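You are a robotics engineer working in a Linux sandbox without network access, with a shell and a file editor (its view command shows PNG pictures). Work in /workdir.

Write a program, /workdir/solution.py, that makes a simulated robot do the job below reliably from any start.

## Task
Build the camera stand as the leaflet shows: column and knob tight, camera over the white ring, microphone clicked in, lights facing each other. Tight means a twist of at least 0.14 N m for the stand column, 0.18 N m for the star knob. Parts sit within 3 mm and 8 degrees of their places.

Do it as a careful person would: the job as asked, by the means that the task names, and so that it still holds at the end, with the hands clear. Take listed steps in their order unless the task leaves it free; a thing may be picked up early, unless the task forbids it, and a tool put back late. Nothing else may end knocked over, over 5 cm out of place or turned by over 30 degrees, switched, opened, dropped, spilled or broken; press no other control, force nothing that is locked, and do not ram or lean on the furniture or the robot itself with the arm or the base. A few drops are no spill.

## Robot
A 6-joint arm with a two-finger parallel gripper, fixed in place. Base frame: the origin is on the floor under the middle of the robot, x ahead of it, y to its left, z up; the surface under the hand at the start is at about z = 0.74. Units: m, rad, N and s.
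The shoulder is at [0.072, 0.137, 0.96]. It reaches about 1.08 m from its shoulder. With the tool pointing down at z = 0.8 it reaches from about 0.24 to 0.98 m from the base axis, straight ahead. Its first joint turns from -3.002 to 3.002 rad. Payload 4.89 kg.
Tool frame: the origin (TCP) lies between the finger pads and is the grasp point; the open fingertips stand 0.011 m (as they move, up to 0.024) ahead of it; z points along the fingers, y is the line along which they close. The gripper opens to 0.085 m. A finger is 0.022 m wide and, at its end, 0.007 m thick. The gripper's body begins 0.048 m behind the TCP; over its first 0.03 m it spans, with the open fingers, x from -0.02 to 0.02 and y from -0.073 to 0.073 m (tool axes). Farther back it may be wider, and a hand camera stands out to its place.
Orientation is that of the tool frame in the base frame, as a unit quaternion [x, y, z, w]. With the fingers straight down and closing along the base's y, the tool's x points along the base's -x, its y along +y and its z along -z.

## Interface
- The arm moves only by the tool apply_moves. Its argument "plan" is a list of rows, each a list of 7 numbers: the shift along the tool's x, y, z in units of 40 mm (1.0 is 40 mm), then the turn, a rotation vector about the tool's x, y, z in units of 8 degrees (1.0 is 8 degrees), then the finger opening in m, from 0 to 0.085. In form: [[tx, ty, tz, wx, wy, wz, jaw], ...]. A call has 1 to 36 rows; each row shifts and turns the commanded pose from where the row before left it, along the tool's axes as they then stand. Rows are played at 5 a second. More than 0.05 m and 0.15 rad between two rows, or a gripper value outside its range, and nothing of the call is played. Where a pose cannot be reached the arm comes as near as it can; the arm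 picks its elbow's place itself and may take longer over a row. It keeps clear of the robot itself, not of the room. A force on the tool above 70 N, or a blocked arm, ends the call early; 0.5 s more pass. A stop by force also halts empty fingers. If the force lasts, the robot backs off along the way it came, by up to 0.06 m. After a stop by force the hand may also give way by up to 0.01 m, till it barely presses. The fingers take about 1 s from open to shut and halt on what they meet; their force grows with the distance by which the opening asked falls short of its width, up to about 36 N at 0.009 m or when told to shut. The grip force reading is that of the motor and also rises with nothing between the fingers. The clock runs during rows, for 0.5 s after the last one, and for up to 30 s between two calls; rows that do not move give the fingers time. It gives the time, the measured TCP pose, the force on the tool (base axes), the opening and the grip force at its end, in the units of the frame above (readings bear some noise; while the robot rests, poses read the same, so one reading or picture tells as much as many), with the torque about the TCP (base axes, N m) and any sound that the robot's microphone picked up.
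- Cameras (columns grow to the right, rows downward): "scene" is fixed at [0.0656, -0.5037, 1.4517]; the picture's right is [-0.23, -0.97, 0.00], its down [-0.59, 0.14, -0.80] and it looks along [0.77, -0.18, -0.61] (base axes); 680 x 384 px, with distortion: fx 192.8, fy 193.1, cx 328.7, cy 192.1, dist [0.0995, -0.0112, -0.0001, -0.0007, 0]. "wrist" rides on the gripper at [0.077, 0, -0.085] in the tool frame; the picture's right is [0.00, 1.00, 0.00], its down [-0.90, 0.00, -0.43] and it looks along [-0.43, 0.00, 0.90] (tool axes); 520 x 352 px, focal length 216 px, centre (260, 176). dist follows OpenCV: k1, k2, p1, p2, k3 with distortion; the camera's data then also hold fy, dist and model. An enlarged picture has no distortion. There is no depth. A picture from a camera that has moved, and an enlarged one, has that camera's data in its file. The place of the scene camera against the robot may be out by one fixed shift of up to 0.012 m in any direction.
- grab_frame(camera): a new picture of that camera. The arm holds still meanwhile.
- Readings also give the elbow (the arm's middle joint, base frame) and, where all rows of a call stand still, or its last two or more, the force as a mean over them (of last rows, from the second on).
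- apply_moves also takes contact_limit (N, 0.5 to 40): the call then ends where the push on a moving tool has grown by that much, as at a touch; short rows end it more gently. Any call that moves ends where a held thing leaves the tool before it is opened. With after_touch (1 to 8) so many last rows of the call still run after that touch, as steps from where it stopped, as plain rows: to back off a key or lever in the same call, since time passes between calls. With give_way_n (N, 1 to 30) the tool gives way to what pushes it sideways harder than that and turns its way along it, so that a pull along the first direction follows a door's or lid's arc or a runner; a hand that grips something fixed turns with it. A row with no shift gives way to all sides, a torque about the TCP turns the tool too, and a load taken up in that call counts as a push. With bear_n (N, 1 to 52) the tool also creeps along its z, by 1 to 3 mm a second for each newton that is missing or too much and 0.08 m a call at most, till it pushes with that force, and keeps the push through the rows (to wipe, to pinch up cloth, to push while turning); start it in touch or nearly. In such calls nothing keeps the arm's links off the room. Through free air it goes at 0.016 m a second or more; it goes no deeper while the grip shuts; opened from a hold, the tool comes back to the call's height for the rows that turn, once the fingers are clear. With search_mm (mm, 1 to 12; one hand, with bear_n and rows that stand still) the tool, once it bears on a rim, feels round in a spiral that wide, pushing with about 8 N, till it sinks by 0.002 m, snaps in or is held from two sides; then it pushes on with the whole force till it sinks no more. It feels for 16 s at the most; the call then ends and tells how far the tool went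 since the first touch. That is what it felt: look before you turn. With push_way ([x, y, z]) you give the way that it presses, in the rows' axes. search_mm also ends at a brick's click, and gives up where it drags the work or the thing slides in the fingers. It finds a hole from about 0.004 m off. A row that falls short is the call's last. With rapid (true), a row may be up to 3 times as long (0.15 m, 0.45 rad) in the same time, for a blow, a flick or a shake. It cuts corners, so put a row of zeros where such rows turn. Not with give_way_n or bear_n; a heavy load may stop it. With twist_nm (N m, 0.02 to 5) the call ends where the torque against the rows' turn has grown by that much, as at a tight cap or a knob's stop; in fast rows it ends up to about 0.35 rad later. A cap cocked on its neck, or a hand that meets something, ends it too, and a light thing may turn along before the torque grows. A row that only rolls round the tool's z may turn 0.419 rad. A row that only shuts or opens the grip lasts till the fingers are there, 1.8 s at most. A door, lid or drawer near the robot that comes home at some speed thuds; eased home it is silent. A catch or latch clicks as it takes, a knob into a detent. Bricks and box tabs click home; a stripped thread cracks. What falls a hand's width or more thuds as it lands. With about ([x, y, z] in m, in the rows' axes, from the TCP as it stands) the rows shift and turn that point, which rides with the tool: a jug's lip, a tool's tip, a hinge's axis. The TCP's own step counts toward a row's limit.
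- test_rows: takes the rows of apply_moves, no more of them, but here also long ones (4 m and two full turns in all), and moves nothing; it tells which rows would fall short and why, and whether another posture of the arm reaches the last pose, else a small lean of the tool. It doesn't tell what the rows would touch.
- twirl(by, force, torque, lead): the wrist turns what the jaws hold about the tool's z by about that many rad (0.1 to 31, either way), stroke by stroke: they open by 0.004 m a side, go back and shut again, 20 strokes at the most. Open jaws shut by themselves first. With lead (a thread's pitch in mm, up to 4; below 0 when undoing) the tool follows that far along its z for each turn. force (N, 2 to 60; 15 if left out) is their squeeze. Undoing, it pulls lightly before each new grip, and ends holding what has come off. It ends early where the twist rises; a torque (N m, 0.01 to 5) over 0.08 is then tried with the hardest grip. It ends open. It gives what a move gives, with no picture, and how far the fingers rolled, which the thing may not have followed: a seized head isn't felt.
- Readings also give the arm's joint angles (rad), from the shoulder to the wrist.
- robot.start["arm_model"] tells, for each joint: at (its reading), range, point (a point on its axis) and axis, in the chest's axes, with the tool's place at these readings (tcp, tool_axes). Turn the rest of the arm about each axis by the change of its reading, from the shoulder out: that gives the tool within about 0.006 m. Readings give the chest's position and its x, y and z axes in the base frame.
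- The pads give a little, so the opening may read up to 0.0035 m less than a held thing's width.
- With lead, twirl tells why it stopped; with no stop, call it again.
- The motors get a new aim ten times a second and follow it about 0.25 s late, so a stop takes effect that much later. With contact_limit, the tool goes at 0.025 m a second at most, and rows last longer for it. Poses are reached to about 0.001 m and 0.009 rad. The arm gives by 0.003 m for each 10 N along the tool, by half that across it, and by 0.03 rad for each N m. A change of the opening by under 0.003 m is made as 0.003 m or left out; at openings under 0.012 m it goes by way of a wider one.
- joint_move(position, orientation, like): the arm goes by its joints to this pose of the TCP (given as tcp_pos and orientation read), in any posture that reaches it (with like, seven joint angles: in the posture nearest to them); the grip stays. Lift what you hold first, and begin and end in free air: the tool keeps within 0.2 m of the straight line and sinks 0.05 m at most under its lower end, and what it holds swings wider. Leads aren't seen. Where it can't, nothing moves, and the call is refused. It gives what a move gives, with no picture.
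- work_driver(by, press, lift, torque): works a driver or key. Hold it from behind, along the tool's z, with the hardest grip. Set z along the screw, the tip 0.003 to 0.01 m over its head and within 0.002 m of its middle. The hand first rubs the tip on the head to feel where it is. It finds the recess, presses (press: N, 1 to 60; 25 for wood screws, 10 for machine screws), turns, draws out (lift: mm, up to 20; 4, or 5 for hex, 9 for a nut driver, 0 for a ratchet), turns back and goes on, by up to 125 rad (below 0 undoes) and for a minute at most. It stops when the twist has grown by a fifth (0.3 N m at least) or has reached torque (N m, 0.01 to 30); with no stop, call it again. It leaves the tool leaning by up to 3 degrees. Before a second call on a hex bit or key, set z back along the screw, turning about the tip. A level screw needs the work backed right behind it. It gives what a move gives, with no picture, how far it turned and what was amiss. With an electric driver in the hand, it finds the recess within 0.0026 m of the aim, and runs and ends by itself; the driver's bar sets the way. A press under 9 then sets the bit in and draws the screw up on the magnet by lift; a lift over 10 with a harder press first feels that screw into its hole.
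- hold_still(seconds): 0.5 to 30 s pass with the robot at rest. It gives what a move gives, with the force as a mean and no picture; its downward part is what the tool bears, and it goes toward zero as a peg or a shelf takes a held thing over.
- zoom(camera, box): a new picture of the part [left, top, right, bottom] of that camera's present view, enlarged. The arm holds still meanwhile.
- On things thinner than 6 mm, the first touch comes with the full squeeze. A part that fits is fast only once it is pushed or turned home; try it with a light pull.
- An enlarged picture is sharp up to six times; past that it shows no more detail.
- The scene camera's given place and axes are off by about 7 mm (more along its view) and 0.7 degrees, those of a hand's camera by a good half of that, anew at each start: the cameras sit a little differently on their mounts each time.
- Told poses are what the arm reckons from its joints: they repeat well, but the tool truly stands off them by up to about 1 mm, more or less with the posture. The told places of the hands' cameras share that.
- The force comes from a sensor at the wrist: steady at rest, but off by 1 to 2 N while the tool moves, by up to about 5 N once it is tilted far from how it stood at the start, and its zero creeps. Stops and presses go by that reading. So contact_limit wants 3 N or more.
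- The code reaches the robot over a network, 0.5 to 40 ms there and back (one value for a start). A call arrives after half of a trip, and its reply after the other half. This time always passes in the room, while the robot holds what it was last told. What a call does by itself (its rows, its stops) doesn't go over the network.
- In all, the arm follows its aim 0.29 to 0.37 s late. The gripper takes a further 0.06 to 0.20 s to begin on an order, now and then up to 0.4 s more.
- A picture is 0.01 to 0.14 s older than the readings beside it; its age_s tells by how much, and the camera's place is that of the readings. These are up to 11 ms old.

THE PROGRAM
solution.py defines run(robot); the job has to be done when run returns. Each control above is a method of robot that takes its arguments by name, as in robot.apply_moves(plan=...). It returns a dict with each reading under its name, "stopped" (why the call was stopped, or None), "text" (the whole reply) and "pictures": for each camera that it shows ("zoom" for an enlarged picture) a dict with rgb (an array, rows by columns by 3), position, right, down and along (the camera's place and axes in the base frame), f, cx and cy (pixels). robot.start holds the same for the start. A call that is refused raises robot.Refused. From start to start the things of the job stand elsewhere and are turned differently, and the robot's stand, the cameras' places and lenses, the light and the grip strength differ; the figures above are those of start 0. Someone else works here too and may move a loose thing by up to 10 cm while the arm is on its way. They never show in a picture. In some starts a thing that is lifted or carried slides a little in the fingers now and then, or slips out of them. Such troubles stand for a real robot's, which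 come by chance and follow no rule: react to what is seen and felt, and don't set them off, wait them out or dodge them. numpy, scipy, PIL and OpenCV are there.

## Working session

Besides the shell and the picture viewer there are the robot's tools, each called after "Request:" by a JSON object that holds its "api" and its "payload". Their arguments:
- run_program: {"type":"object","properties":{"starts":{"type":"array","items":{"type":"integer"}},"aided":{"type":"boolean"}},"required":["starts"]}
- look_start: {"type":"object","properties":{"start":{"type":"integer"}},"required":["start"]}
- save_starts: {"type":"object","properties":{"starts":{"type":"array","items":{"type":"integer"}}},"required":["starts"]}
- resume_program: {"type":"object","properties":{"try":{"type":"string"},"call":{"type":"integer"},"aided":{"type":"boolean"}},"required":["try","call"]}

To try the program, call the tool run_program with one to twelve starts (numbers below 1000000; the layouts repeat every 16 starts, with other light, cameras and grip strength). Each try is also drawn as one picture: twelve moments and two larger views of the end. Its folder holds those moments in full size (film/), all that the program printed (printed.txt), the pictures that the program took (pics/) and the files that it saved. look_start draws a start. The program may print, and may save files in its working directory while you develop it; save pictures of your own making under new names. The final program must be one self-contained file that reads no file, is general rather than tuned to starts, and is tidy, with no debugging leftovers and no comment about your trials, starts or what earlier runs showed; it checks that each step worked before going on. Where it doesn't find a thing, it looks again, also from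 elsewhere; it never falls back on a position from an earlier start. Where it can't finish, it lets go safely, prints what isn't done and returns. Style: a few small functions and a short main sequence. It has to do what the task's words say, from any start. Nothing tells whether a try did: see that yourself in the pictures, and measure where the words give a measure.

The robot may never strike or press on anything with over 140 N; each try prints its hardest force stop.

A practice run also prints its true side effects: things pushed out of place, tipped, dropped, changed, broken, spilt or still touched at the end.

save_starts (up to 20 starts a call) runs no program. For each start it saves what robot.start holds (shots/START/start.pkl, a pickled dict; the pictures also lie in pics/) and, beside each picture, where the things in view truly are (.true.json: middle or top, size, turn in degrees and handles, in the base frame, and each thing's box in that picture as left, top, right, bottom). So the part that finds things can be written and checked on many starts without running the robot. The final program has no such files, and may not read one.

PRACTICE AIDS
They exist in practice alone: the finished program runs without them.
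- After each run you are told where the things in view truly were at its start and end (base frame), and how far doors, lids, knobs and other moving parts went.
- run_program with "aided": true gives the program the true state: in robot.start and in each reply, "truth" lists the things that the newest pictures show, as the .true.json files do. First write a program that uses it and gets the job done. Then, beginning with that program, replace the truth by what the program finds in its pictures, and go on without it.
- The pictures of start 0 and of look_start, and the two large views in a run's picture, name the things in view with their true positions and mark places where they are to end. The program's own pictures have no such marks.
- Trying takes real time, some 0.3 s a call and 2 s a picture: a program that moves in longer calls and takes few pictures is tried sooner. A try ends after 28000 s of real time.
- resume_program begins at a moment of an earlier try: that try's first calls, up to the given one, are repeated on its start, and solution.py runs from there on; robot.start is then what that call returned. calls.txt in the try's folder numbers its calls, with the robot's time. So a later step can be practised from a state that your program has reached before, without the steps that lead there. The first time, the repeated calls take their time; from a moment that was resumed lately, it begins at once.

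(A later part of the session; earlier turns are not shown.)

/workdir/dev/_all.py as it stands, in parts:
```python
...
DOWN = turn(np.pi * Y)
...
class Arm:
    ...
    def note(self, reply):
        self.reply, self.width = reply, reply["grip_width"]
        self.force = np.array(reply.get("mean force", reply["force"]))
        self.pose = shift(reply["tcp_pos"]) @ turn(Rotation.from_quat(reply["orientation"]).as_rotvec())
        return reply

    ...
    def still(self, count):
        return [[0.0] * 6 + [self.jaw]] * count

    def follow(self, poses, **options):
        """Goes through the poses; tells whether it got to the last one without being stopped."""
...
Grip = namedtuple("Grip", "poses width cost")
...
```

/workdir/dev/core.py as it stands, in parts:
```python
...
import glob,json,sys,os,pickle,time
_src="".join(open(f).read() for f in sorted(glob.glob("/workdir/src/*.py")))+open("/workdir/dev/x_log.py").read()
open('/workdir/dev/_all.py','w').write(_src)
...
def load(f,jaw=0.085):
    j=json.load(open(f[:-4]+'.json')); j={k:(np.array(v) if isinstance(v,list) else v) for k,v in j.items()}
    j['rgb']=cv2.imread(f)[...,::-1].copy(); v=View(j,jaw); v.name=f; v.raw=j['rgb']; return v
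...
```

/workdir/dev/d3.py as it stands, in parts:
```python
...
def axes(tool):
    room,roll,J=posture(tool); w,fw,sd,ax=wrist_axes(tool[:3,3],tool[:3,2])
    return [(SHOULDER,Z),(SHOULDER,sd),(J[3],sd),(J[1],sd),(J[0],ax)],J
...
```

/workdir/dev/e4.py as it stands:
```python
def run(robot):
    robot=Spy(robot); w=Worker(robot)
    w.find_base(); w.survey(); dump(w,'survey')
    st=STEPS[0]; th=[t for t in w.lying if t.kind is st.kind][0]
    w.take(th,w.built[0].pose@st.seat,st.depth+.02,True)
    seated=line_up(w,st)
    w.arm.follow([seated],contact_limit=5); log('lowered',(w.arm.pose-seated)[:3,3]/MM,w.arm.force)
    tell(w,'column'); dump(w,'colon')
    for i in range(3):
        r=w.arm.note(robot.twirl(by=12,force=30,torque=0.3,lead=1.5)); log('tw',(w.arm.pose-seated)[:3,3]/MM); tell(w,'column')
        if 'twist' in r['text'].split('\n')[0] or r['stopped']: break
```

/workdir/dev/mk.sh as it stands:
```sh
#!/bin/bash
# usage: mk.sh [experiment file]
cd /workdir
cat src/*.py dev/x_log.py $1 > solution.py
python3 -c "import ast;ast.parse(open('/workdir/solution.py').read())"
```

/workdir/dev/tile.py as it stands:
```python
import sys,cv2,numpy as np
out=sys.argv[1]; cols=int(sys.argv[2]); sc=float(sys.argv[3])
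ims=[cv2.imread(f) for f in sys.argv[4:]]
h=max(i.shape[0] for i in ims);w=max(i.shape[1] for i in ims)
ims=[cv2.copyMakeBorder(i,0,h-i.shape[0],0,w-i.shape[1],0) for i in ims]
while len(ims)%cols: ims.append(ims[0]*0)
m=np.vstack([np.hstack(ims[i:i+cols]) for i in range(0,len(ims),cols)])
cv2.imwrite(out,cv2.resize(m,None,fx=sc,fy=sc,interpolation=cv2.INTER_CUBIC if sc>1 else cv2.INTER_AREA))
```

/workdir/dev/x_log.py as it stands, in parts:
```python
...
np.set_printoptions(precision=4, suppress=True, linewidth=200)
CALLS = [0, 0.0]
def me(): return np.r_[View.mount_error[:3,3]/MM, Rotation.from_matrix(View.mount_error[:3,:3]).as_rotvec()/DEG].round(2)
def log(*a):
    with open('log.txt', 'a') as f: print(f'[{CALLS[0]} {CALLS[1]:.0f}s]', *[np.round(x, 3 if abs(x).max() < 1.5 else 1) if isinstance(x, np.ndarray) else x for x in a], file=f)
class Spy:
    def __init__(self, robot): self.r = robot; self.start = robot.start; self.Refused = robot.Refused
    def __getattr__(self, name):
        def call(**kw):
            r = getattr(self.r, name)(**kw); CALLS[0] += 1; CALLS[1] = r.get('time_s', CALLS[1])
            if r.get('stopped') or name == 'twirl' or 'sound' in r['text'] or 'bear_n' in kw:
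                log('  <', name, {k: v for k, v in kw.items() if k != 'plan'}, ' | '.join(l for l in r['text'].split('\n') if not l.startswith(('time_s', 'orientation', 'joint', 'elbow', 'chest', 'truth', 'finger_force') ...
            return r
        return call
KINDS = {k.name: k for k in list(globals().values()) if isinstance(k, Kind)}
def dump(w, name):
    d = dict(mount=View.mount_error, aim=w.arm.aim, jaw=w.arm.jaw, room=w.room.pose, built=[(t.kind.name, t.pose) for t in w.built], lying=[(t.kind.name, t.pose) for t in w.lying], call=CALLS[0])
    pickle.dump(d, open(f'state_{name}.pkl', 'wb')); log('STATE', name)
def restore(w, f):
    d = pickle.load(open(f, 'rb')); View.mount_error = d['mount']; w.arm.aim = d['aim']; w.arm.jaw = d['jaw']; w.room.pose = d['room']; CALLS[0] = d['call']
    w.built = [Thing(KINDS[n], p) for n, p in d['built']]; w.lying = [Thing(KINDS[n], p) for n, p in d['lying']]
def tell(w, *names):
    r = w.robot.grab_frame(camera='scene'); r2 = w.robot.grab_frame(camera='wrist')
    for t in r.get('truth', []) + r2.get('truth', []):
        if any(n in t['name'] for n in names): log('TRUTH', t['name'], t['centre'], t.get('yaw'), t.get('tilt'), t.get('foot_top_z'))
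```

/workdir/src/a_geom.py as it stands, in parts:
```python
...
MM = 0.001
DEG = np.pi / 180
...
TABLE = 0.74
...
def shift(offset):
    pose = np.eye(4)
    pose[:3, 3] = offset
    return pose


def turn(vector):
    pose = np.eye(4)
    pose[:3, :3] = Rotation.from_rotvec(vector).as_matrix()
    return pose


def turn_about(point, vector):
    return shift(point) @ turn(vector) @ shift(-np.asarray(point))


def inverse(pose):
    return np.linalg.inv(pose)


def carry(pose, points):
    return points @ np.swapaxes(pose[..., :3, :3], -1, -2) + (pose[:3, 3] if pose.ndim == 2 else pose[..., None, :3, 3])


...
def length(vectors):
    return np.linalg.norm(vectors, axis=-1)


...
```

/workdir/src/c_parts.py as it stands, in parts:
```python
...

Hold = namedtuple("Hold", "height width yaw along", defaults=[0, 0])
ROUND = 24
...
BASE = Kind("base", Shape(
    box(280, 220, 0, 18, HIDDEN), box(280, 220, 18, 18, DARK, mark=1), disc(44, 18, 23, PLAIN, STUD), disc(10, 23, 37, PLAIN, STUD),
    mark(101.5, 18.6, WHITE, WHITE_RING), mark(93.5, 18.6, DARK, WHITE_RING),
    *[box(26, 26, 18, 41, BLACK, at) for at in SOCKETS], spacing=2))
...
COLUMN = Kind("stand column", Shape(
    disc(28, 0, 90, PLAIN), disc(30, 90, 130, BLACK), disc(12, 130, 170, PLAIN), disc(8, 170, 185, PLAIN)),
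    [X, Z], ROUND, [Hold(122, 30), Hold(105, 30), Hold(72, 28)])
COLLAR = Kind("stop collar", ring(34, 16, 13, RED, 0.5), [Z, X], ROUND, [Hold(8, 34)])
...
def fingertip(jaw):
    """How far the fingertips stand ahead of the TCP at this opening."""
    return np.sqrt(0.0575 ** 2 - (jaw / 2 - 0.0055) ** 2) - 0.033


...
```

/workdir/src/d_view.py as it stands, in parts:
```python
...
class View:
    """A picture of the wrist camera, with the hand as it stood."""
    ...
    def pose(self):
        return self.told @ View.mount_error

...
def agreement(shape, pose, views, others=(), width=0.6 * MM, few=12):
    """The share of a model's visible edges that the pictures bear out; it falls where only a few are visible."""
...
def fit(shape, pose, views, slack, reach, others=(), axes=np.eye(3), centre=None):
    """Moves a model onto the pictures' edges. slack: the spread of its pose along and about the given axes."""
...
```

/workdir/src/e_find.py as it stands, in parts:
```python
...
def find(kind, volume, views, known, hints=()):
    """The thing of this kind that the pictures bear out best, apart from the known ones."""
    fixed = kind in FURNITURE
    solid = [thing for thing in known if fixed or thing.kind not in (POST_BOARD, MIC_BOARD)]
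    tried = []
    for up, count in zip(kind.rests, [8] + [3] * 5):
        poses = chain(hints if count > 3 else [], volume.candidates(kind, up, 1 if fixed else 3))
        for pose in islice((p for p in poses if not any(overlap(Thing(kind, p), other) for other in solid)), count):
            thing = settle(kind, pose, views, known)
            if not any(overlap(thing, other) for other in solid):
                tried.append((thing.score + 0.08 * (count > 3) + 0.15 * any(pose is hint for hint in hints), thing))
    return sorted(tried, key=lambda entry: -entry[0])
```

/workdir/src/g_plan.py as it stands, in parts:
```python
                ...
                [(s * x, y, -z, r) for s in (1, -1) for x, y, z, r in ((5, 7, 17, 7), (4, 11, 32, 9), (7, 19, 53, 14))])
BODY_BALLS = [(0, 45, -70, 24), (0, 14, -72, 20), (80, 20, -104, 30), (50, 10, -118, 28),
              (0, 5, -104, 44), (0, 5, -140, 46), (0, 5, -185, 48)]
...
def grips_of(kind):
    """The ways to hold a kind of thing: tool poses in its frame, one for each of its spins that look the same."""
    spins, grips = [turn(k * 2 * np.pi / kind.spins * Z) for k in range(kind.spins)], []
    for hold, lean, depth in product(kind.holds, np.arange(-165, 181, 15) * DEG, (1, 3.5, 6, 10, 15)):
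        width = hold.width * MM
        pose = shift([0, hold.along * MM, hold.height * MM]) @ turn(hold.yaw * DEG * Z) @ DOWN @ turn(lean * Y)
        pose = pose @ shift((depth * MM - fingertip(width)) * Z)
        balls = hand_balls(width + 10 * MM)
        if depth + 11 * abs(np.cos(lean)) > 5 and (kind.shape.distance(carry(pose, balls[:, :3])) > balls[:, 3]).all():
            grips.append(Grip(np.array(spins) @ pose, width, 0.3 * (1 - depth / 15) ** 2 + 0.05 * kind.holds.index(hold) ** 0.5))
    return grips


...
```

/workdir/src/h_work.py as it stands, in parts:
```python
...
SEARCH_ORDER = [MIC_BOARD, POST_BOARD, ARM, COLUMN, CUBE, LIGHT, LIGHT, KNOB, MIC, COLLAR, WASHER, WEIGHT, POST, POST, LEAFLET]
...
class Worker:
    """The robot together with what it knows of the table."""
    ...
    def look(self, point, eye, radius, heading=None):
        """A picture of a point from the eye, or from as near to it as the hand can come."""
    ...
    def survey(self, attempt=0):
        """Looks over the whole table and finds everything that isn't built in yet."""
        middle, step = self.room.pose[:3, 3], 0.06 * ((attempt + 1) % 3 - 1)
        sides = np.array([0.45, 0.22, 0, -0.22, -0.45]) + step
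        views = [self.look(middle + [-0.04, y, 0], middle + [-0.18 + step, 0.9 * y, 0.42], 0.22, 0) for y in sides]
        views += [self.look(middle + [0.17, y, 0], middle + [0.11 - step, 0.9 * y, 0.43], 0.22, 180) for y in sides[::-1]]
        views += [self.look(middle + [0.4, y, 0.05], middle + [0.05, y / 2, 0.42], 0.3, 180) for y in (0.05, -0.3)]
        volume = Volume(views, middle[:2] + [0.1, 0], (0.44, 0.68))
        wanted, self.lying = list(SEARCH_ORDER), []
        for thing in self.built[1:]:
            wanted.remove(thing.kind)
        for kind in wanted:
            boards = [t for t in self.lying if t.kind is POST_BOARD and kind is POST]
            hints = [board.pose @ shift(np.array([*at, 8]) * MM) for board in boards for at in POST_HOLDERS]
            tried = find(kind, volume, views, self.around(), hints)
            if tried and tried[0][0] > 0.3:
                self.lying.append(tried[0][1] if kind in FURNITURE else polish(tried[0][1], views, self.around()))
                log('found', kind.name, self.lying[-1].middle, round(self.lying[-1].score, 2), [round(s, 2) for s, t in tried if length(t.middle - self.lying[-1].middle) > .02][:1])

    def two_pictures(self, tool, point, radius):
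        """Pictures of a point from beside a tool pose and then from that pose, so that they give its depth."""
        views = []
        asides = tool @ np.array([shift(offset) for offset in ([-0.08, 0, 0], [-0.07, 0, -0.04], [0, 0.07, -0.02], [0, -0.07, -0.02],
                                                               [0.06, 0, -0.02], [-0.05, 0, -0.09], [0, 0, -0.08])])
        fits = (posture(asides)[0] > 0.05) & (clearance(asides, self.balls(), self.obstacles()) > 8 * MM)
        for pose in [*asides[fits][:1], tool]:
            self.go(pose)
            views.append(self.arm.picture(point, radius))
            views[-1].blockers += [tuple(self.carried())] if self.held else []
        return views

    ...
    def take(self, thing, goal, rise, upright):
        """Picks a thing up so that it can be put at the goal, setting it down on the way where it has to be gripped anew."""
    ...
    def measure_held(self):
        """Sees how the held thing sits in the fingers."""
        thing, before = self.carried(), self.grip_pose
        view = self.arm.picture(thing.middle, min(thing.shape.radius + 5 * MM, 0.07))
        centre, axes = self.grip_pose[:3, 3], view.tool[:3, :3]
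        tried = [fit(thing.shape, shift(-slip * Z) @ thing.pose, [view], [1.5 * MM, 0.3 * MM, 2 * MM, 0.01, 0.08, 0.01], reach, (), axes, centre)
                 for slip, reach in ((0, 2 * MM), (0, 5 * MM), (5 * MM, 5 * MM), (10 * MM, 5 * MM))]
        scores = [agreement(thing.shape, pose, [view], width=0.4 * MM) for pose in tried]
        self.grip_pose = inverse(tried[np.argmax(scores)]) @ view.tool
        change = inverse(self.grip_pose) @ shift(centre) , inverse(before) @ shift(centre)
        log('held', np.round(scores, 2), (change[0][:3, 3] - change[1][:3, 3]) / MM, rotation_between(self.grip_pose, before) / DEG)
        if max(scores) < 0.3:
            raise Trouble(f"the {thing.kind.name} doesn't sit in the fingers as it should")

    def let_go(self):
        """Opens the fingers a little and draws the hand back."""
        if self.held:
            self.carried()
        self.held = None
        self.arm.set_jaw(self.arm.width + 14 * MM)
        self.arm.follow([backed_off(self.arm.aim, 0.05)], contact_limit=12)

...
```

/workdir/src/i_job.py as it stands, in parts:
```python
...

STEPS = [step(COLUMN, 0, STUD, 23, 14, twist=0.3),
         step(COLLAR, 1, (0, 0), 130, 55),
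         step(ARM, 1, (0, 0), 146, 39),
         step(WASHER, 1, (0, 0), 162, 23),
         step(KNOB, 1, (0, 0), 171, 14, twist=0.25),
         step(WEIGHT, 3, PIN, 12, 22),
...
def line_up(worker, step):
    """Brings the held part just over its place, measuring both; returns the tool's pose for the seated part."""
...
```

View /workdir/runs/010_start21/film.png

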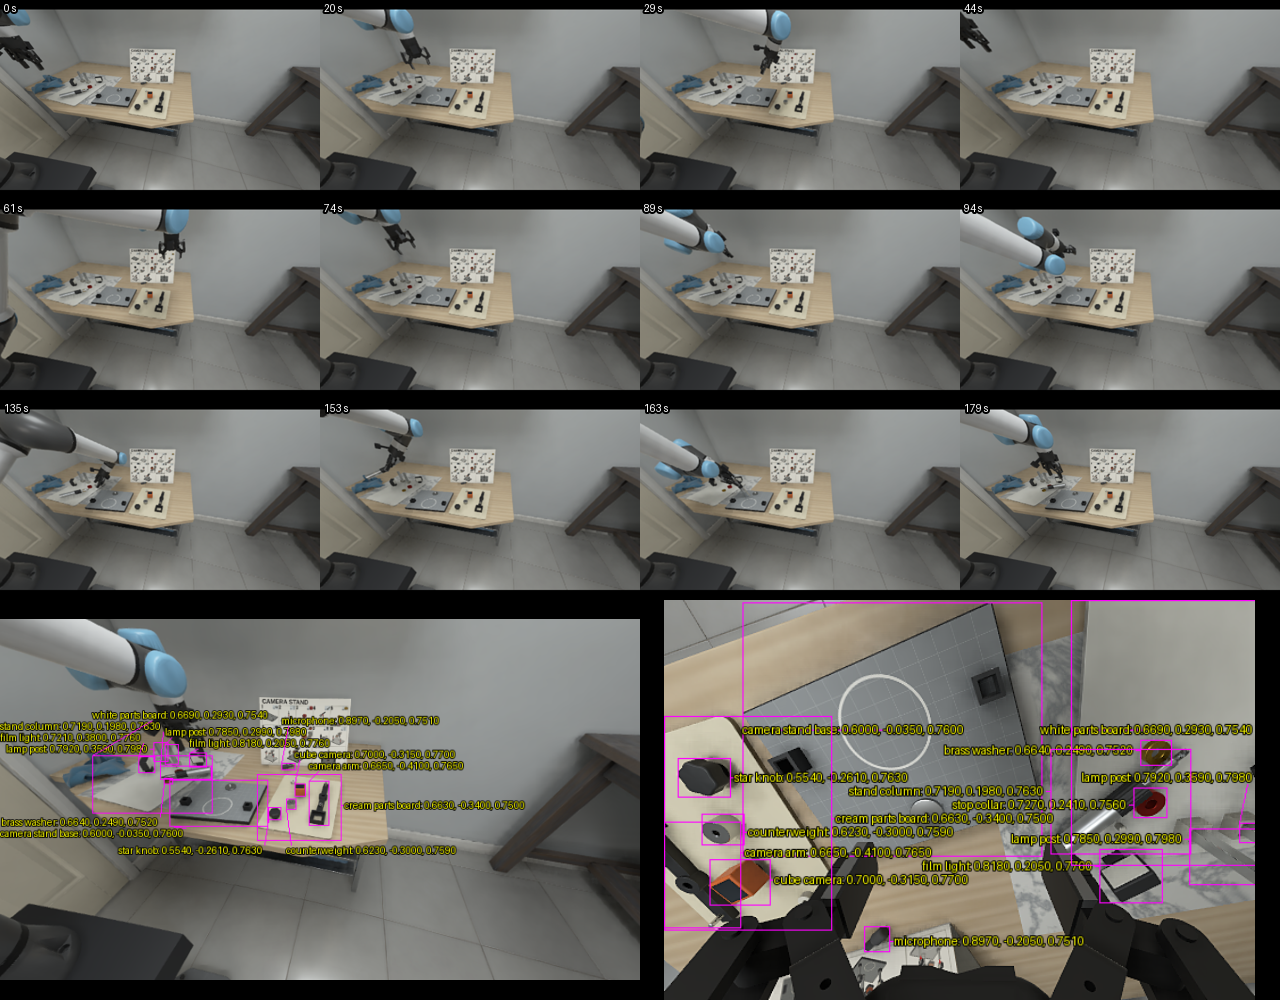

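```bash
cd /workdir/runs/010_start21; ls film; tail -22 calls.txt | tr '\n' ';'; python3 ../../dev/tile.py ../../dev/t.png 3 1 pics/0{58,60,70,81,83,43}_zoom.png || ls pics/*.png
```

```text
00_0s.png
01_20s.png
02_29s.png
03_44s.png
04_61s.png
05_74s.png
06_89s.png
07_94s.png
08_135s.png
09_153s.png
10_163s.png
11_179s.png
45 136.2 s zoom;46 137.9 s apply_moves;47 137.9 s zoom;48 144.3 s apply_moves;49 147.0 s apply_moves;50 148.8 s apply_moves;51 151.3 s apply_moves;52 153.4 s apply_moves;53 158.4 s apply_moves;54 159.8 s apply_moves;55 159.9 s zoom;56 161.4 s apply_moves;57 162.8 s apply_moves;58 164.7 s apply_moves;59 167.7 s apply_moves;60 170.6 s apply_moves;61 171.9 s apply_moves;62 176.0 s apply_moves;63 177.2 s apply_moves;64 177.2 s zoom;65 178.9 s apply_moves;66 179.0 s zoom;pics/000_scene.png
pics/000_wrist.png
pics/002_zoom.png
pics/005_zoom.png
pics/007_zoom.png
pics/011_zoom.png
pics/014_zoom.png
pics/016_zoom.png
pics/019_zoom.png
pics/022_zoom.png
pics/024_zoom.png
pics/026_zoom.png
pics/029_zoom.png
pics/031_zoom.png
pics/034_zoom.png
pics/036_zoom.png
pics/038_zoom.png
pics/042_zoom.png
pics/045_zoom.png
pics/050_zoom.png
pics/052_zoom.png
pics/058_zoom.png
pics/060_zoom.png
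pics/070_zoom.png
pics/081_zoom.png
pics/083_zoom.png[ WARN:0@0.039] global loadsave.cpp:275 findDecoder imread_('pics/043_zoom.png'): can't open/read file: check file path/integrity
Traceback (most recent call last):
  File "/workdir/runs/010_start21/../../dev/tile.py", line 4, in <module>
    h=max(i.shape[0] for i in ims);w=max(i.shape[1] for i in ims)
  File "/workdir/runs/010_start21/../../dev/tile.py", line 4, in <genexpr>
    h=max(i.shape[0] for i in ims);w=max(i.shape[1] for i in ims)
          ^^^^^^^
AttributeError: 'NoneType' object has no attribute 'shape'
```

```bash
cd /workdir/runs/010_start21; python3 ../../dev/tile.py ../../dev/t.png 3 1 pics/0{52,58,60,70,81,83}_zoom.png
```

```text
(no output)
```

View /workdir/dev/t.png

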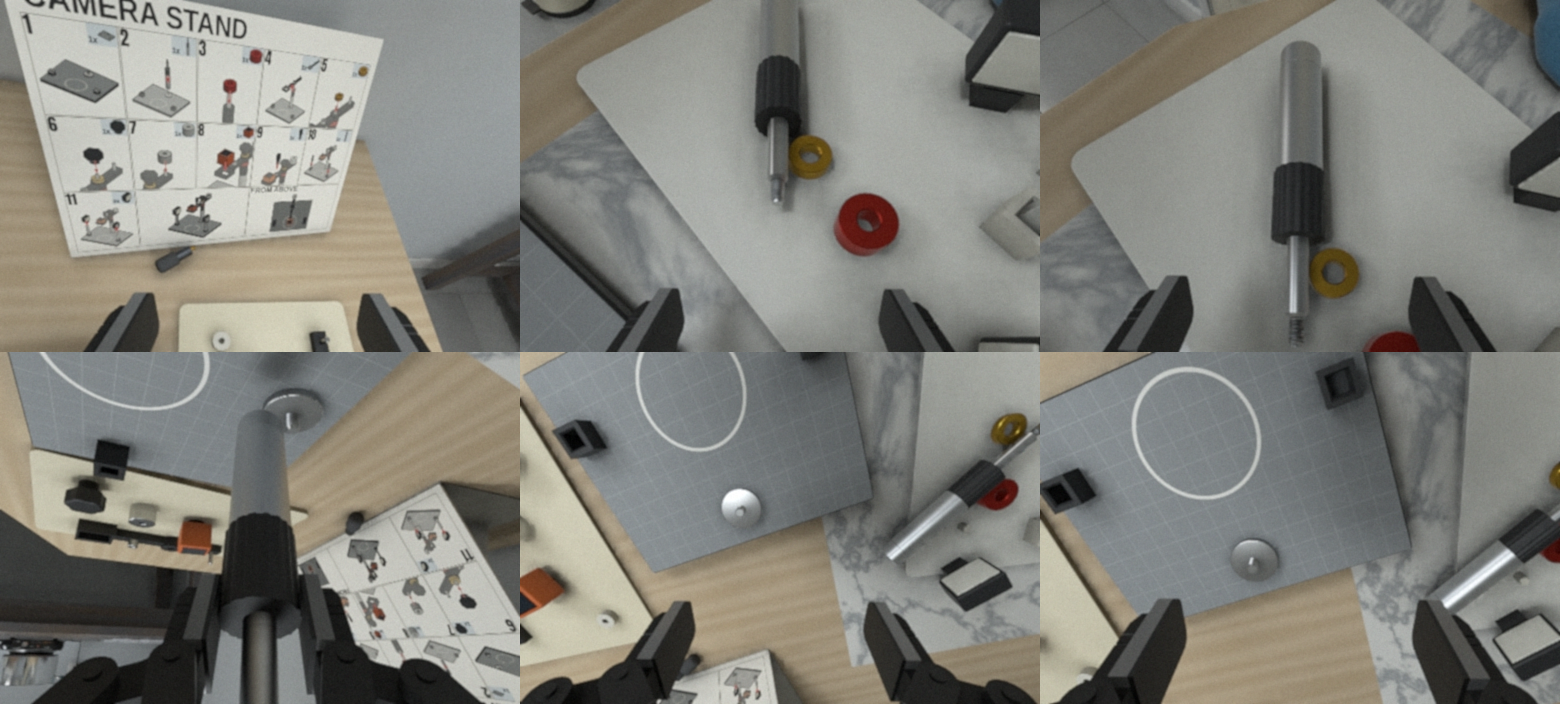

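```bash
cd /workdir/dev; cat > q1.py <<'EOF'
from core import *
R='/workdir/runs/010_start21/'
d=pickle.load(open(R+'state_survey.pkl','rb')); View.mount_error=d['mount']; B=d['built'][0][1]
for n in '036 045 058 070 081'.split():
    v=load(R+f'pics/{n}_zoom.png',.03)
    for name,p in (('old',B),('new',shift([.6,-.035,.74])@turn(-85*DEG*Z))):
        print(n,name,round(agreement(BASE.shape,fit(BASE.shape,p,[v],[.002,.002,1e-5,1e-5,1e-5,.01],4*MM),[v],width=1*MM),2),end='; ')
    print()
v=load(R+'pics/070_zoom.png',.03)
for a in range(-60,61,10):
    g=shift([0,0,.122])@DOWN@turn(a*DEG*Y)@shift((3.5*MM-fingertip(.03))*Z)
    p=fit(COLUMN.shape,v.tool@inverse(g),[v],[4*MM,.3*MM,4*MM,.01,.1,.01],7*MM,(),v.tool[:3,:3],np.array([0,0,.122]))
    g2=inverse(p)@v.tool
    print(a,round(agreement(COLUMN.shape,p,[v]),2),round(np.arccos(-g2[2,2])/DEG),g2[:3,3]/MM,p[:3,2])
EOF
python3 q1.py
```

```text
036 old 0.45; 036 new 0.03; 
045 old 0.0; 045 new 0.55; 
058 old 0.01; 058 new 0.65; 
070 old 0.08; 070 new 0.51; 
081 old 0.03; 081 new 0.54; 
-60 0.33 69 [-14.5426   0.0558 129.237 ] [ 0.2147 -0.3364  0.9169]
-50 0.44 32 [-12.7576  -0.1104 136.9337] [-0.1058  0.2005  0.974 ]
-40 0.49 29 [-11.5906  -0.1035 137.5722] [-0.1353  0.2331  0.963 ]
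-30 0.49 29 [-11.4572  -0.0918 137.6547] [-0.1376  0.2367  0.9618]
-20 0.68 20 [ -6.7738  -0.1684 139.2253] [-0.2049  0.3673  0.9072]
-10 0.52 15 [ -2.49     0.2989 138.8074] [-0.2557  0.4322  0.8648]
0 0.44 9 [  2.8455   0.5555 136.9046] [-0.3094  0.5039  0.8065]
10 0.26 14 [  5.3511   0.5905 141.6652] [-0.4403  0.7394  0.5094]
20 0.22 19 [  6.5183   0.7169 141.6   ] [-0.462   0.7715  0.4374]
30 0.29 29 [ 10.9933   0.3876 133.7263] [-0.4829  0.8321  0.273 ]
40 0.25 42 [ 12.2281   0.0797 129.6054] [-0.5012  0.8632  0.0609]
50 0.26 48 [ 15.5798  -0.0432 133.467 ] [-0.4978  0.8654 -0.0568]
60 0.21 53 [ 19.1651  -0.0564 132.0318] [-0.4944  0.8578 -0.1404]
```

```bash
cd /workdir; python3 - <<'EOF'
p='/workdir/src/c_parts.py'; s=open(p).read()
s=s.replace('"height width yaw along", defaults=[0, 0])','"height width yaw along leans", defaults=[0, 0, range(-165, 181, 15)])')
s=s.replace("[Hold(122, 30), Hold(105, 30), Hold(72, 28)]","[Hold(68, 28), Hold(122, 30, leans=[0])]")
open(p,'w').write(s)
p='/workdir/src/g_plan.py'; s=open(p).read()
s=s.replace("for hold, lean, depth in product(kind.holds, np.arange(-165, 181, 15) * DEG, (1, 3.5, 6, 10, 15)):","for hold, lean, depth in ((h, a * DEG, d) for h in kind.holds for a in h.leans for d in (1, 3.5, 6, 10, 15)):")
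s=s.replace(" + 0.05 * kind.holds.index(hold) ** 0.5))","))")
open(p,'w').write(s)
p='/workdir/src/h_work.py'; s=open(p).read()
old=s[s.index("        wanted, self.lying ="):s.index("        for kind in wanted:")]
s=s.replace(old,'''        base = find(BASE, volume, views, [], [self.built[0].pose])[0][1]
        log('base', base.score, base.pose[:3, 3])
        self.move_built(base.pose)
        wanted, self.lying = list(SEARCH_ORDER), [self.held] if self.held else []
        for thing in self.built[1:] + self.lying:
            wanted.remove(thing.kind)
''')
s=s.replace('''    def two_pictures(''','''    def move_built(self, base_pose):
        motion = base_pose @ inverse(self.built[0].pose)
        for thing in self.built:
            thing.pose = motion @ thing.pose

    def two_pictures(''')
old=s[s.index("        tried = [fit(thing.shape, shift(-slip"):s.index("        self.grip_pose = inverse(tried")]
s=s.replace(old,'''        slips = [(0, 0), *product(np.array([0, 4, 8, 13]) * MM, np.array([-35, -25, -16, -8, 0, 8, 16, 25, 35]) * DEG)]
        tried = [fit(thing.shape, shift(-slide * Z) @ turn_about(carry(thing.pose, centre), pivot * axes[:, 1]) @ thing.pose, [view],
                     [1.5 * MM, 0.3 * MM, 2 * MM, 0.01, 0.08, 0.01], 4 * MM if k else 2 * MM, (), axes, centre)
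                 for k, (slide, pivot) in enumerate(slips)]
        scores = np.array([agreement(thing.shape, pose, [view], width=0.4 * MM) for pose in tried]) + 0.03 * (np.arange(len(tried)) == 0)
''')
s=s.replace("np.round(scores, 2)","round(scores[0], 2), round(max(scores), 2)")
s=s.replace("[round(s, 2) for s, t in tried","[round(float(s), 2) for s, t in tried")
open(p,'w').write(s)
p='/workdir/src/e_find.py'; s=open(p).read()
s=s.replace("0.15 * any(pose is hint for hint in hints)","0.15 * (not fixed and any(pose is hint for hint in hints))")
open(p,'w').write(s)
p='/workdir/dev/x_log.py'; s=open(p).read()
s=s.replace("            return r\n","""            for t in r.get('truth', []) if name in ('zoom', 'grab_frame') else []:
                old = SEEN.setdefault(t['name'], [])
                if not any(length(np.array(t['centre']) - o) < .004 for o in old):
                    if len(old) >= 1 + (t['name'] in ('lamp post', 'film light')) and t['centre'][2] < .8: log('   MOVED', t['name'], t['centre'], t.get('yaw'), t.get('tilt'))
                    old.append(t['centre'])
            return r
""").replace("CALLS = [0, 0.0]","CALLS = [0, 0.0]; SEEN = {}")
s=s.replace("self.Refused = robot.Refused","self.Refused = robot.Refused; [SEEN.setdefault(t['name'], []).append(t['centre']) for t in robot.start.get('truth', []) if t['centre'] not in SEEN.get(t['name'], [])]")
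s=s.replace("if not l.startswith(('time_s',","if not l.startswith(('time_s', 'tcp_pos',").replace("log('  <', name, {k: v for k, v in kw.items() if k != 'plan'}, ' | '.join(l for","log('  <', {k: v for k, v in kw.items() if k != 'plan'}, ' | '.join(l.replace('the force on the tool changed by as much as was asked; the commanded pose now lies on the row\\'s line, as far along as the tool got', 'touch') for")
open(p,'w').write(s)
EOF
dev/mk.sh dev/e4.py
```

```text
(no output)
```

Request:
{"api": "run_program", "payload": {"starts": [18], "aided": true}}

```text
start 18: the program crashed; ended at 182 s after 66 calls; force stops 0; side effects: rig column is still touched; picture: runs/011_start18/film.png
truly, at the start (base frame, m): camera stand base middle [0.622, -0.193, 0.76], turned -87.0 degrees; stop collar middle [0.589, 0.04, 0.756], turned 8.0 degrees; camera arm middle [0.665, -0.56, 0.765], turned -90.0 degrees; brass washer middle [0.688, 0.245, 0.751], turned 91.0 degrees; counterweight middle [0.632, -0.631, 0.756], turned 94.0 degrees; cube camera middle [0.703, -0.474, 0.77], turned 120.0 degrees; lamp post middle [0.778, 0.19, 0.798], turned -90.0 degrees; film light middle [0.676, 0.126, 0.776], turned 58.0 degrees; lamp post middle [0.778, 0.13, 0.798], turned -90.0 degrees; film light middle [0.71, 0.042, 0.776], turned 82.0 degrees; stand column middle [0.61, 0.098, 0.763], turned 117.0 degrees; star knob middle [0.563, -0.442, 0.763], turned 61.0 degrees; microphone middle [0.798, -0.506, 0.759], turned 33.0 degrees; cream parts board middle [0.663, -0.49, 0.75], turned -90.0 degrees
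truly, at the end (base frame, m): camera stand base middle [0.622, -0.193, 0.76], turned -87.0 degrees; stop collar middle [0.589, 0.04, 0.756], turned 8.0 degrees; camera arm middle [0.665, -0.56, 0.765], turned -90.0 degrees; brass washer middle [0.688, 0.245, 0.751], turned 91.0 degrees; counterweight middle [0.632, -0.631, 0.756], turned 94.0 degrees; cube camera middle [0.703, -0.474, 0.77], turned 120.0 degrees; lamp post middle [0.778, 0.19, 0.798], turned -90.0 degrees; film light middle [0.676, 0.126, 0.776], turned 58.0 degrees; lamp post middle [0.778, 0.13, 0.798], turned -90.0 degrees; film light middle [0.71, 0.042, 0.776], turned 82.0 degrees; stand column middle [0.601, -0.144, 0.851], turned -45.0 degrees; star knob middle [0.563, -0.442, 0.763], turned 61.0 degrees; microphone middle [0.798, -0.506, 0.759], turned 33.0 degrees; white parts board middle [0.663, 0.11, 0.754], turned -90.0 degrees; cream parts board middle [0.663, -0.49, 0.75], turned -90.0 degrees; camera stand leaflet middle [0.978, -0.393, 0.873], turned -87.0 degrees
Traceback (most recent call last):
  File "solution.py", line 1101, in run
    w.take(th,w.built[0].pose@st.seat,st.depth+.02,True)
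    ~~~~~~^^^^^^^^^^^^^^^^^^^^^^^^^^^^^^^^^^^^^^^^^^^^^^
  File "solution.py", line 967, in take
    self.grasp(thing, tool, grip, last_spin)
    ~~~~~~~~~~^^^^^^^^^^^^^^^^^^^^^^^^^^^^^^
  File "solution.py", line 980, in grasp
    raise Trouble(f"the fingers met something on the way to the {thing.kind.name}")
<run_path>.Trouble: the fingers met something on the way to the stand column
```

```bash
cd /workdir/runs/011_start18; grep -v found log.txt | cut -c1-600
```

```text
[15 38s] calibrated [ 0.623 -0.194  0.74 ] 0.7470337262017225 [  5.    0.4 -10.3   0.2  -0.4  -0.1]
[41 95s] base 0.6888736804319121 [ 0.623 -0.193  0.74 ]
[41 95s] STATE survey
[41 95s] grip stand column 2.65 direct inf lean 60 stop [[0.0, 0.0, 1.0], [0.601, -0.145, 0.759]]
[47 141s] inspect stand column 0.63 [-0.459 -0.287  0.118] z [ 0.448 -0.894  0.015] [0.61  0.097 0.763]
[47 141s] grip stand column 2.64 direct inf lean 60 stop [[0.0, 0.0, 1.0], [0.601, -0.145, 0.759]]
[50 150s] grasped 0.0281 0.028 [1.47 0.88 0.25] [-0.256 -0.099  0.122]
[55 162s] held 0.59 0.59 [-1.255 -0.002  0.483] [ 0.419 -0.273 -0.181]
[57 166s]   < {'contact_limit': 4} force: [2.3, 3.0, 1.8] | moment: [-0.24, 0.02, 0.46] | grip_width: 0.0281 | stopped in row 2: touch
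[57 166s] set down [-0.215  0.173 -0.439] [2.3 3.  1.8]
[59 170s] grip stand column 0.0 direct 0.0 lean 0 stop None
[64 177s] inspect stand column 0.62 [ 1.407 -0.581 -0.186] z [-0.005  0.002  1.   ] [ 0.602 -0.145  0.85 ]
[64 177s] grip stand column 0.0 direct 0.0 lean 0 stop None
[66 182s]   < {'contact_limit': 6} force: [-0.4, 0.6, 1.1] | moment: [-0.08, -0.07, -0.01] | grip_width: 0.0504 | stopped in row 2: touch
```

```bash
cd /workdir; sed -i 's/(0, 14, -72, 20), /(0, 18, -68, 20), (0, 0, -67, 20), /' src/g_plan.py; sed -i "s/('time_s', 'tcp_pos',/('time_s',/" dev/x_log.py
cat > dev/e4.py <<'EOF'
def run(robot):
    robot=Spy(robot); w=Worker(robot)
    restore(w,'/workdir/runs/011_start18/state_survey.pkl')
    st=STEPS[0]; th=[t for t in w.lying if t.kind is st.kind][0]
    w.take(th,w.built[0].pose@st.seat,st.depth+.02,True)
    seated=line_up(w,st)
    w.arm.follow([seated],contact_limit=5); log('lowered',(w.arm.pose-seated)[:3,3]/MM,w.arm.force)
    tell(w,'column'); dump(w,'colon')
    for i in range(3):
        r=w.arm.note(robot.twirl(by=12,force=30,torque=0.3,lead=1.5)); log('tw',(w.arm.pose-seated)[:3,3]/MM); tell(w,'column')
        if r['stopped']: break
EOF
dev/mk.sh dev/e4.py
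```

```text
(no output)
```

Request:
{"api": "resume_program", "payload": {"try": "011_start18", "call": 41, "aided": true}}

```text
start 18: the program crashed; ended at 111 s after 3 calls; force stops 0; side effects: none; picture: runs/012_start18/film.png
truly, at the start (base frame, m): camera stand base middle [0.622, -0.193, 0.76], turned -87.0 degrees; stop collar middle [0.589, 0.04, 0.756], turned 8.0 degrees; camera arm middle [0.665, -0.56, 0.765], turned -90.0 degrees; brass washer middle [0.688, 0.245, 0.751], turned 91.0 degrees; counterweight middle [0.632, -0.631, 0.756], turned 94.0 degrees; cube camera middle [0.703, -0.474, 0.77], turned 120.0 degrees; lamp post middle [0.778, 0.19, 0.798], turned -90.0 degrees; film light middle [0.676, 0.126, 0.776], turned 58.0 degrees; lamp post middle [0.778, 0.13, 0.798], turned -90.0 degrees; film light middle [0.71, 0.042, 0.776], turned 82.0 degrees; stand column middle [0.61, 0.098, 0.763], turned 117.0 degrees; star knob middle [0.563, -0.442, 0.763], turned 61.0 degrees; microphone middle [0.798, -0.506, 0.759], turned 33.0 degrees; cream parts board middle [0.663, -0.49, 0.75], turned -90.0 degrees
truly, at the end (base frame, m): camera stand base middle [0.622, -0.193, 0.76], turned -87.0 degrees; stop collar middle [0.589, 0.04, 0.756], turned 8.0 degrees; camera arm middle [0.665, -0.56, 0.765], turned -90.0 degrees; brass washer middle [0.688, 0.245, 0.751], turned 91.0 degrees; counterweight middle [0.632, -0.631, 0.756], turned 94.0 degrees; cube camera middle [0.703, -0.474, 0.77], turned 120.0 degrees; lamp post middle [0.778, 0.19, 0.798], turned -90.0 degrees; film light middle [0.676, 0.126, 0.776], turned 58.0 degrees; lamp post middle [0.778, 0.13, 0.798], turned -90.0 degrees;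 film light middle [0.71, 0.042, 0.776], turned 82.0 degrees; stand column middle [0.61, 0.098, 0.763], turned 117.0 degrees; star knob middle [0.563, -0.442, 0.763], turned 61.0 degrees; microphone middle [0.798, -0.506, 0.759], turned 33.0 degrees; white parts board middle [0.663, 0.11, 0.754], turned -90.0 degrees; blue napkin middle [0.698, 0.433, 0.759], its own corners [[0.8, 0.485, 0.741], [0.743, 0.392, 0.741], [0.738, 0.377, 0.749], [0.623, 0.533, 0.743]], 25% lying open
Traceback (most recent call last):
  File "solution.py", line 1101, in run
    w.take(th,w.built[0].pose@st.seat,st.depth+.02,True)
    ~~~~~~^^^^^^^^^^^^^^^^^^^^^^^^^^^^^^^^^^^^^^^^^^^^^^
  File "solution.py", line 965, in take
    self.inspect(thing, measured_from := backed_off(tool))
    ~~~~~~~~~~~~^^^^^^^^^^^^^^^^^^^^^^^^^^^^^^^^^^^^^^^^^^
  File "solution.py", line 950, in inspect
    views = self.two_pictures(tool, thing.middle, thing.shape.radius + 8 * MM)
  File "solution.py", line 920, in two_pictures
    views.append(self.arm.picture(point, radius))
                 ~~~~~~~~~~~~~~~~^^^^^^^^^^^^^^^
  File "solution.py", line 678, in picture
    lens = self.robot.start["pictures"]["wrist"]
           ~~~~~~~~~~~~~~~~~~~~~~~~~~~~^^^^^^^^^
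KeyError: 'wrist'
```

```bash
cd /workdir/runs/012*; pwd; tail -n +7 log.txt | cut -c1-700
```

```text
/workdir/runs/012_start18
```

```bash
cd /workdir; cat >> dev/x_log.py <<'EOF'
def harness(body, state=None):
    def run(robot):
        import traceback
        robot = Spy(robot)
        if 'wrist' not in robot.start.get('pictures', {}):
            pics = robot.grab_frame(camera='wrist')['pictures']
            robot.start = {**robot.start, **({} if 'tcp_pos' in robot.start else robot.hold_still(seconds=.5)), 'pictures': pics}
        n = CALLS[0]; w = Worker(robot)
        if state: restore(w, '/workdir/runs/' + state); CALLS[0] += n
        try: body(w)
        except Exception: log(traceback.format_exc()[-700:])
    return run
EOF
python3 - <<'EOF'
p='/workdir/dev/x_log.py'; s=open(p).read()
s=s.replace("lying=[(t.kind.name, t.pose) for t in w.lying], call=CALLS[0])","lying=[(t.kind.name, t.pose) for t in w.lying], call=CALLS[0], held=w.held and (w.lying.index(w.held), tuple(w.grip), w.grip_pose))")
s=s.replace("for n, p in d['lying']]\n","for n, p in d['lying']]\n    if d.get('held'): w.held, w.grip, w.grip_pose = w.lying[d['held'][0]], Grip(*d['held'][1]), d['held'][2]\n")
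open(p,'w').write(s)
EOF
cat > dev/e4.py <<'EOF'
def body(w):
    robot=w.robot
    st=STEPS[0]; th=[t for t in w.lying if t.kind is st.kind][0]
    w.take(th,w.built[0].pose@st.seat,st.depth+.02,True)
    seated=line_up(w,st)
    w.arm.follow([seated],contact_limit=5); log('lowered',(w.arm.pose-seated)[:3,3]/MM,w.arm.force)
    tell(w,'column'); dump(w,'colon')
    for i in range(3):
        r=w.arm.note(robot.twirl(by=12,force=30,torque=0.3,lead=1.5)); log('tw',(w.arm.pose-seated)[:3,3]/MM); tell(w,'column')
        if r['stopped']: break
run=harness(body,'011_start18/state_survey.pkl')
EOF
dev/mk.sh dev/e4.py
```

```text
(no output)
```

Request:
{"api": "resume_program", "payload": {"try": "011_start18", "call": 41, "aided": true}}

```text
start 18: the program ran to its end; ended at 293 s after 50 calls; force stops 0; side effects: none; picture: runs/013_start18/film.png
truly, at the start (base frame, m): camera stand base middle [0.622, -0.193, 0.76], turned -87.0 degrees; stop collar middle [0.589, 0.04, 0.756], turned 8.0 degrees; camera arm middle [0.665, -0.56, 0.765], turned -90.0 degrees; brass washer middle [0.688, 0.245, 0.751], turned 91.0 degrees; counterweight middle [0.632, -0.631, 0.756], turned 94.0 degrees; cube camera middle [0.703, -0.474, 0.77], turned 120.0 degrees; lamp post middle [0.778, 0.19, 0.798], turned -90.0 degrees; film light middle [0.676, 0.126, 0.776], turned 58.0 degrees; lamp post middle [0.778, 0.13, 0.798], turned -90.0 degrees; film light middle [0.71, 0.042, 0.776], turned 82.0 degrees; stand column middle [0.61, 0.098, 0.763], turned 117.0 degrees; star knob middle [0.563, -0.442, 0.763], turned 61.0 degrees; microphone middle [0.798, -0.506, 0.759], turned 33.0 degrees; cream parts board middle [0.663, -0.49, 0.75],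 turned -90.0 degrees
truly, at the end (base frame, m): camera stand base middle [0.622, -0.193, 0.76], turned -87.0 degrees; stop collar middle [0.589, 0.04, 0.756], turned 8.0 degrees; camera arm middle [0.665, -0.56, 0.765], turned -90.0 degrees; brass washer middle [0.688, 0.245, 0.751], turned 91.0 degrees; counterweight middle [0.632, -0.631, 0.756], turned 94.0 degrees; cube camera middle [0.703, -0.474, 0.77], turned 120.0 degrees; lamp post middle [0.778, 0.19, 0.798], turned -90.0 degrees; film light middle [0.676, 0.126, 0.776], turned 58.0 degrees; lamp post middle [0.778, 0.13, 0.798], turned -90.0 degrees; film light middle [0.71, 0.042, 0.776], turned 82.0 degrees; stand column middle [0.692, -0.189, 0.857], turned -42.0 degrees; star knob middle [0.563, -0.442, 0.763], turned 61.0 degrees; microphone middle [0.798, -0.506, 0.759], turned 33.0 degrees; cream parts board middle [0.663, -0.49, 0.75], turned -90.0 degrees; white parts board middle [0.663, 0.11, 0.754], turned -90.0 degrees; camera stand leaflet middle [0.978, -0.393, 0.873], turned -87.0 degrees
```

```bash
cd /workdir/runs/013*; pwd; tail -n +7 log.txt | cut -c1-700; tail -3 calls.txt
```

```text
/workdir/runs/013_start18
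[58 137s] set down [-0.723  0.224 -0.659] [2.2 3.4 1.8]
[60 141s] grip stand column 0.11 direct 0.11 lean 0 stop None
[65 148s] inspect stand column 0.6 [ 1.12  -0.801 -0.06 ] z [-0.005  0.002  1.   ] [ 0.601 -0.145  0.85 ]
[65 148s] grip stand column 0.11 direct 0.11 lean 0 stop None
[68 155s] grasped 0.0299 0.03 [-0.04  0.57  0.83] [-0.35  -0.235 -0.401]
[77 167s] parent base 0.72 [-0.2  0.1 -2. ] [-0.051  0.06   0.025]
[78 167s] held 0.69 0.69 [-1.136 -0.023  0.538] [-0.285  0.828 -0.01 ]
[80 170s]   < {'contact_limit': 5} tcp_pos: [0.6932, -0.1896, 0.9096] | force: [0.0, 0.0, -2.1] | moment: [-0.06, -0.1, 0.0] | grip_width: 0.0299 | stopped in row 2: touch
[80 170s] lowered [ 0.8 -0.3  8. ] [ 0.   0.  -2.1]
[82 170s] TRUTH stand column [0.692, -0.189, 0.863] -42.0 0 [0.771, 0.956]
[82 170s] TRUTH stand column [0.692, -0.189, 0.863] -42.0 0 [0.771, 0.956]
[82 170s] STATE colon
[83 214s]   < {'by': 12, 'force': 30, 'torque': 0.3, 'lead': 1.5} tcp_pos: [0.6913, -0.1891, 0.9065] | force: [-0.3, 0.1, 0.6] | mean force: [-0.3, 0.16, 0.36] | moment: [0.0, -0.04, -0.01] | grip_width: 0.0452 | fingers rolled: 12.008 | strokes: 5
[83 214s] tw [-1.1  0.2  4.9]
[85 214s] TRUTH stand column [0.692, -0.189, 0.861] -8.0 0 [0.768, 0.953]
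[85 214s] TRUTH stand column [0.692, -0.189, 0.861] -8.0 0 [0.768, 0.953]
[86 267s]   < {'by': 12, 'force': 30, 'torque': 0.3, 'lead': 1.5} tcp_pos: [0.6925, -0.1894, 0.9051] | force: [-0.3, 0.3, 0.5] | mean force: [-0.22, 0.21, 0.46] | moment: [-0.04, -0.05, -0.01] | grip_width: 0.0452 | fingers rolled: 12.008 | strokes: 5
[86 267s] tw [ 0.1 -0.1  3.5]
[88 267s] TRUTH stand column [0.692, -0.189, 0.858] 25.0 0 [0.765, 0.95]
[88 267s] TRUTH stand column [0.692, -0.189, 0.858] 25.0 0 [0.765, 0.95]
[89 293s]   < {'by': 12, 'force': 30, 'torque': 0.3, 'lead': 1.5} tcp_pos: [0.6929, -0.1897, 0.9051] | force: [-0.3, 0.4, 0.6] | mean force: [-0.38, 0.44, 0.52] | moment: [-0.06, -0.07, -0.01] | grip_width: 0.0452 | fingers rolled: 1.274 | strokes: 3 | stopped: the twist at the wrist rose to the torque asked for
[89 293s] tw [ 0.5 -0.4  3.5]
[91 293s] TRUTH stand column [0.692, -0.189, 0.857] -42.0 0 [0.765, 0.95]
[91 293s] TRUTH stand column [0.692, -0.189, 0.857] -42.0 0 [0.765, 0.95]
89 292.8 s twirl
90 292.8 s grab_frame
91 292.8 s grab_frame
```

```bash
cd /workdir; sed -i 's/step(COLUMN, 0, STUD, 23, 14, twist=0.3)/step(COLUMN, 0, STUD, 25, 12, twist=0.3)/' src/i_job.py
cat > dev/e5.py <<'EOF'
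def simple(w,st):
    robot=w.robot; arm=w.arm
    th=[t for t in w.lying if t.kind is st.kind][0]
    log('=====',st.kind.name)
    w.take(th,w.built[st.parent].pose@st.seat,st.depth+.02,st.twist>0)
    seated=line_up(w,st); gap=lambda:(arm.pose-seated)[:3,3]/MM
    dump(w,f'over{len(w.built)}')
    arm.follow([shift(-8*MM*Z)@seated],contact_limit=6); log('lowered',gap(),arm.force)
    if st.twist:
        for i in range(3):
            r=arm.note(robot.twirl(by=25,force=30,torque=st.twist,lead=1.5 if st.kind is COLUMN else 1.25)); log('tw',gap()); arm.aim=arm.pose; arm.jaw=arm.width
            if r['stopped']: break
    else:
        way=(arm.pose[:3,:3].T@-Z).tolist()
        if gap()[2]>4:
            arm.note(robot.apply_moves(plan=arm.still(4),bear_n=10,search_mm=3,push_way=way)); arm.aim=arm.pose; log('searched',gap())
        arm.follow([shift(-15*MM*Z)@arm.aim],contact_limit=st.push); log('pushed',gap(),arm.force)
        arm.follow([shift((arm.force[2]/3000)*Z)@arm.aim])
    w.let_go(); th.pose=w.built[st.parent].pose@st.seat
    w.lying.remove(th); w.built.append(th)
    v=w.look(th.middle,th.middle+[-.1,0,.2],.12)
    log('expected',th.middle,carry(th.pose,th.shape.skin)[:,2].min().round(4))
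    for t in LAST:
        if t['centre'][2]>.85 and t.get('foot_top_z',[0])[0]>.76 or t['name']==st.kind.name: log('  T',t['name'],t['centre'],t['yaw'],t['tilt'],t['foot_top_z'])
    dump(w,str(len(w.built)))
def body(w):
    th=[t for t in w.lying if t.kind is COLUMN][0]; w.held=None; w.arm.aim=w.arm.pose; w.arm.jaw=w.arm.width; w.let_go()
    w.built[0].pose[2,3]=TABLE
    th.pose=w.built[0].pose@STEPS[0].seat; w.lying.remove(th); w.built.append(th)
    for st in STEPS[1:]: simple(w,st)
run=harness(body,'013_start18/state_colon.pkl')
EOF
sed -i "s/            for t in r.get('truth', \[\]) if name in/            if name in ('zoom', 'grab_frame'): LAST[:] = r.get('truth', [])\n            for t in r.get('truth', []) if name in/; s/SEEN = {}/SEEN = {}; LAST = []/" dev/x_log.py
dev/mk.sh dev/e5.py
```

```text
(no output)
```

Request:
{"api": "resume_program", "payload": {"try": "013_start18", "call": 89, "aided": true}}

```text
start 18: the program ran to its end; ended at 960 s after 294 calls; force stops 0; side effects: none; picture: runs/014_start18/film.png
truly, at the start (base frame, m): camera stand base middle [0.622, -0.193, 0.76], turned -87.0 degrees; stop collar middle [0.589, 0.04, 0.756], turned 8.0 degrees; camera arm middle [0.665, -0.56, 0.765], turned -90.0 degrees; brass washer middle [0.688, 0.245, 0.751], turned 91.0 degrees; counterweight middle [0.632, -0.631, 0.756], turned 94.0 degrees; cube camera middle [0.703, -0.474, 0.77], turned 120.0 degrees; lamp post middle [0.778, 0.19, 0.798], turned -90.0 degrees; film light middle [0.676, 0.126, 0.776], turned 58.0 degrees; lamp post middle [0.778, 0.13, 0.798], turned -90.0 degrees; film light middle [0.71, 0.042, 0.776], turned 82.0 degrees; stand column middle [0.61, 0.098, 0.763], turned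 117.0 degrees; star knob middle [0.563, -0.442, 0.763], turned 61.0 degrees; microphone middle [0.798, -0.506, 0.759], turned 33.0 degrees; cream parts board middle [0.663, -0.49, 0.75], turned -90.0 degrees
truly, at the end (base frame, m): camera stand base middle [0.622, -0.193, 0.76], turned -87.0 degrees; stop collar middle [0.692, -0.189, 0.903], turned -63.0 degrees; camera arm middle [0.665, -0.19, 0.928], turned -88.0 degrees; brass washer middle [0.693, -0.189, 0.933], turned -26.0 degrees; counterweight middle [0.763, -0.187, 0.936], turned 164.0 degrees; cube camera middle [0.578, -0.193, 0.929], turned -178.0 degrees; lamp post middle [0.571, -0.081, 0.809], turned -87.0 degrees; film light middle [0.676, 0.126, 0.776], turned 58.0 degrees; lamp post middle [0.597, -0.31, 0.809], turned -87.0 degrees; film light middle [0.71, 0.042, 0.776], turned 82.0 degrees; stand column middle [0.692, -0.189, 0.857], turned -42.0 degrees; star knob middle [0.692, -0.189, 0.953], turned 27.0 degrees; microphone middle [0.633, -0.192, 0.958], turned 168.0 degrees; white parts board middle [0.663, 0.11, 0.754], turned -90.0 degrees; blue napkin middle [0.698, 0.433, 0.759], its own corners [[0.8, 0.485, 0.741], [0.743, 0.392, 0.741], [0.738, 0.377, 0.749], [0.623, 0.533, 0.743]], 25% lying open
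```

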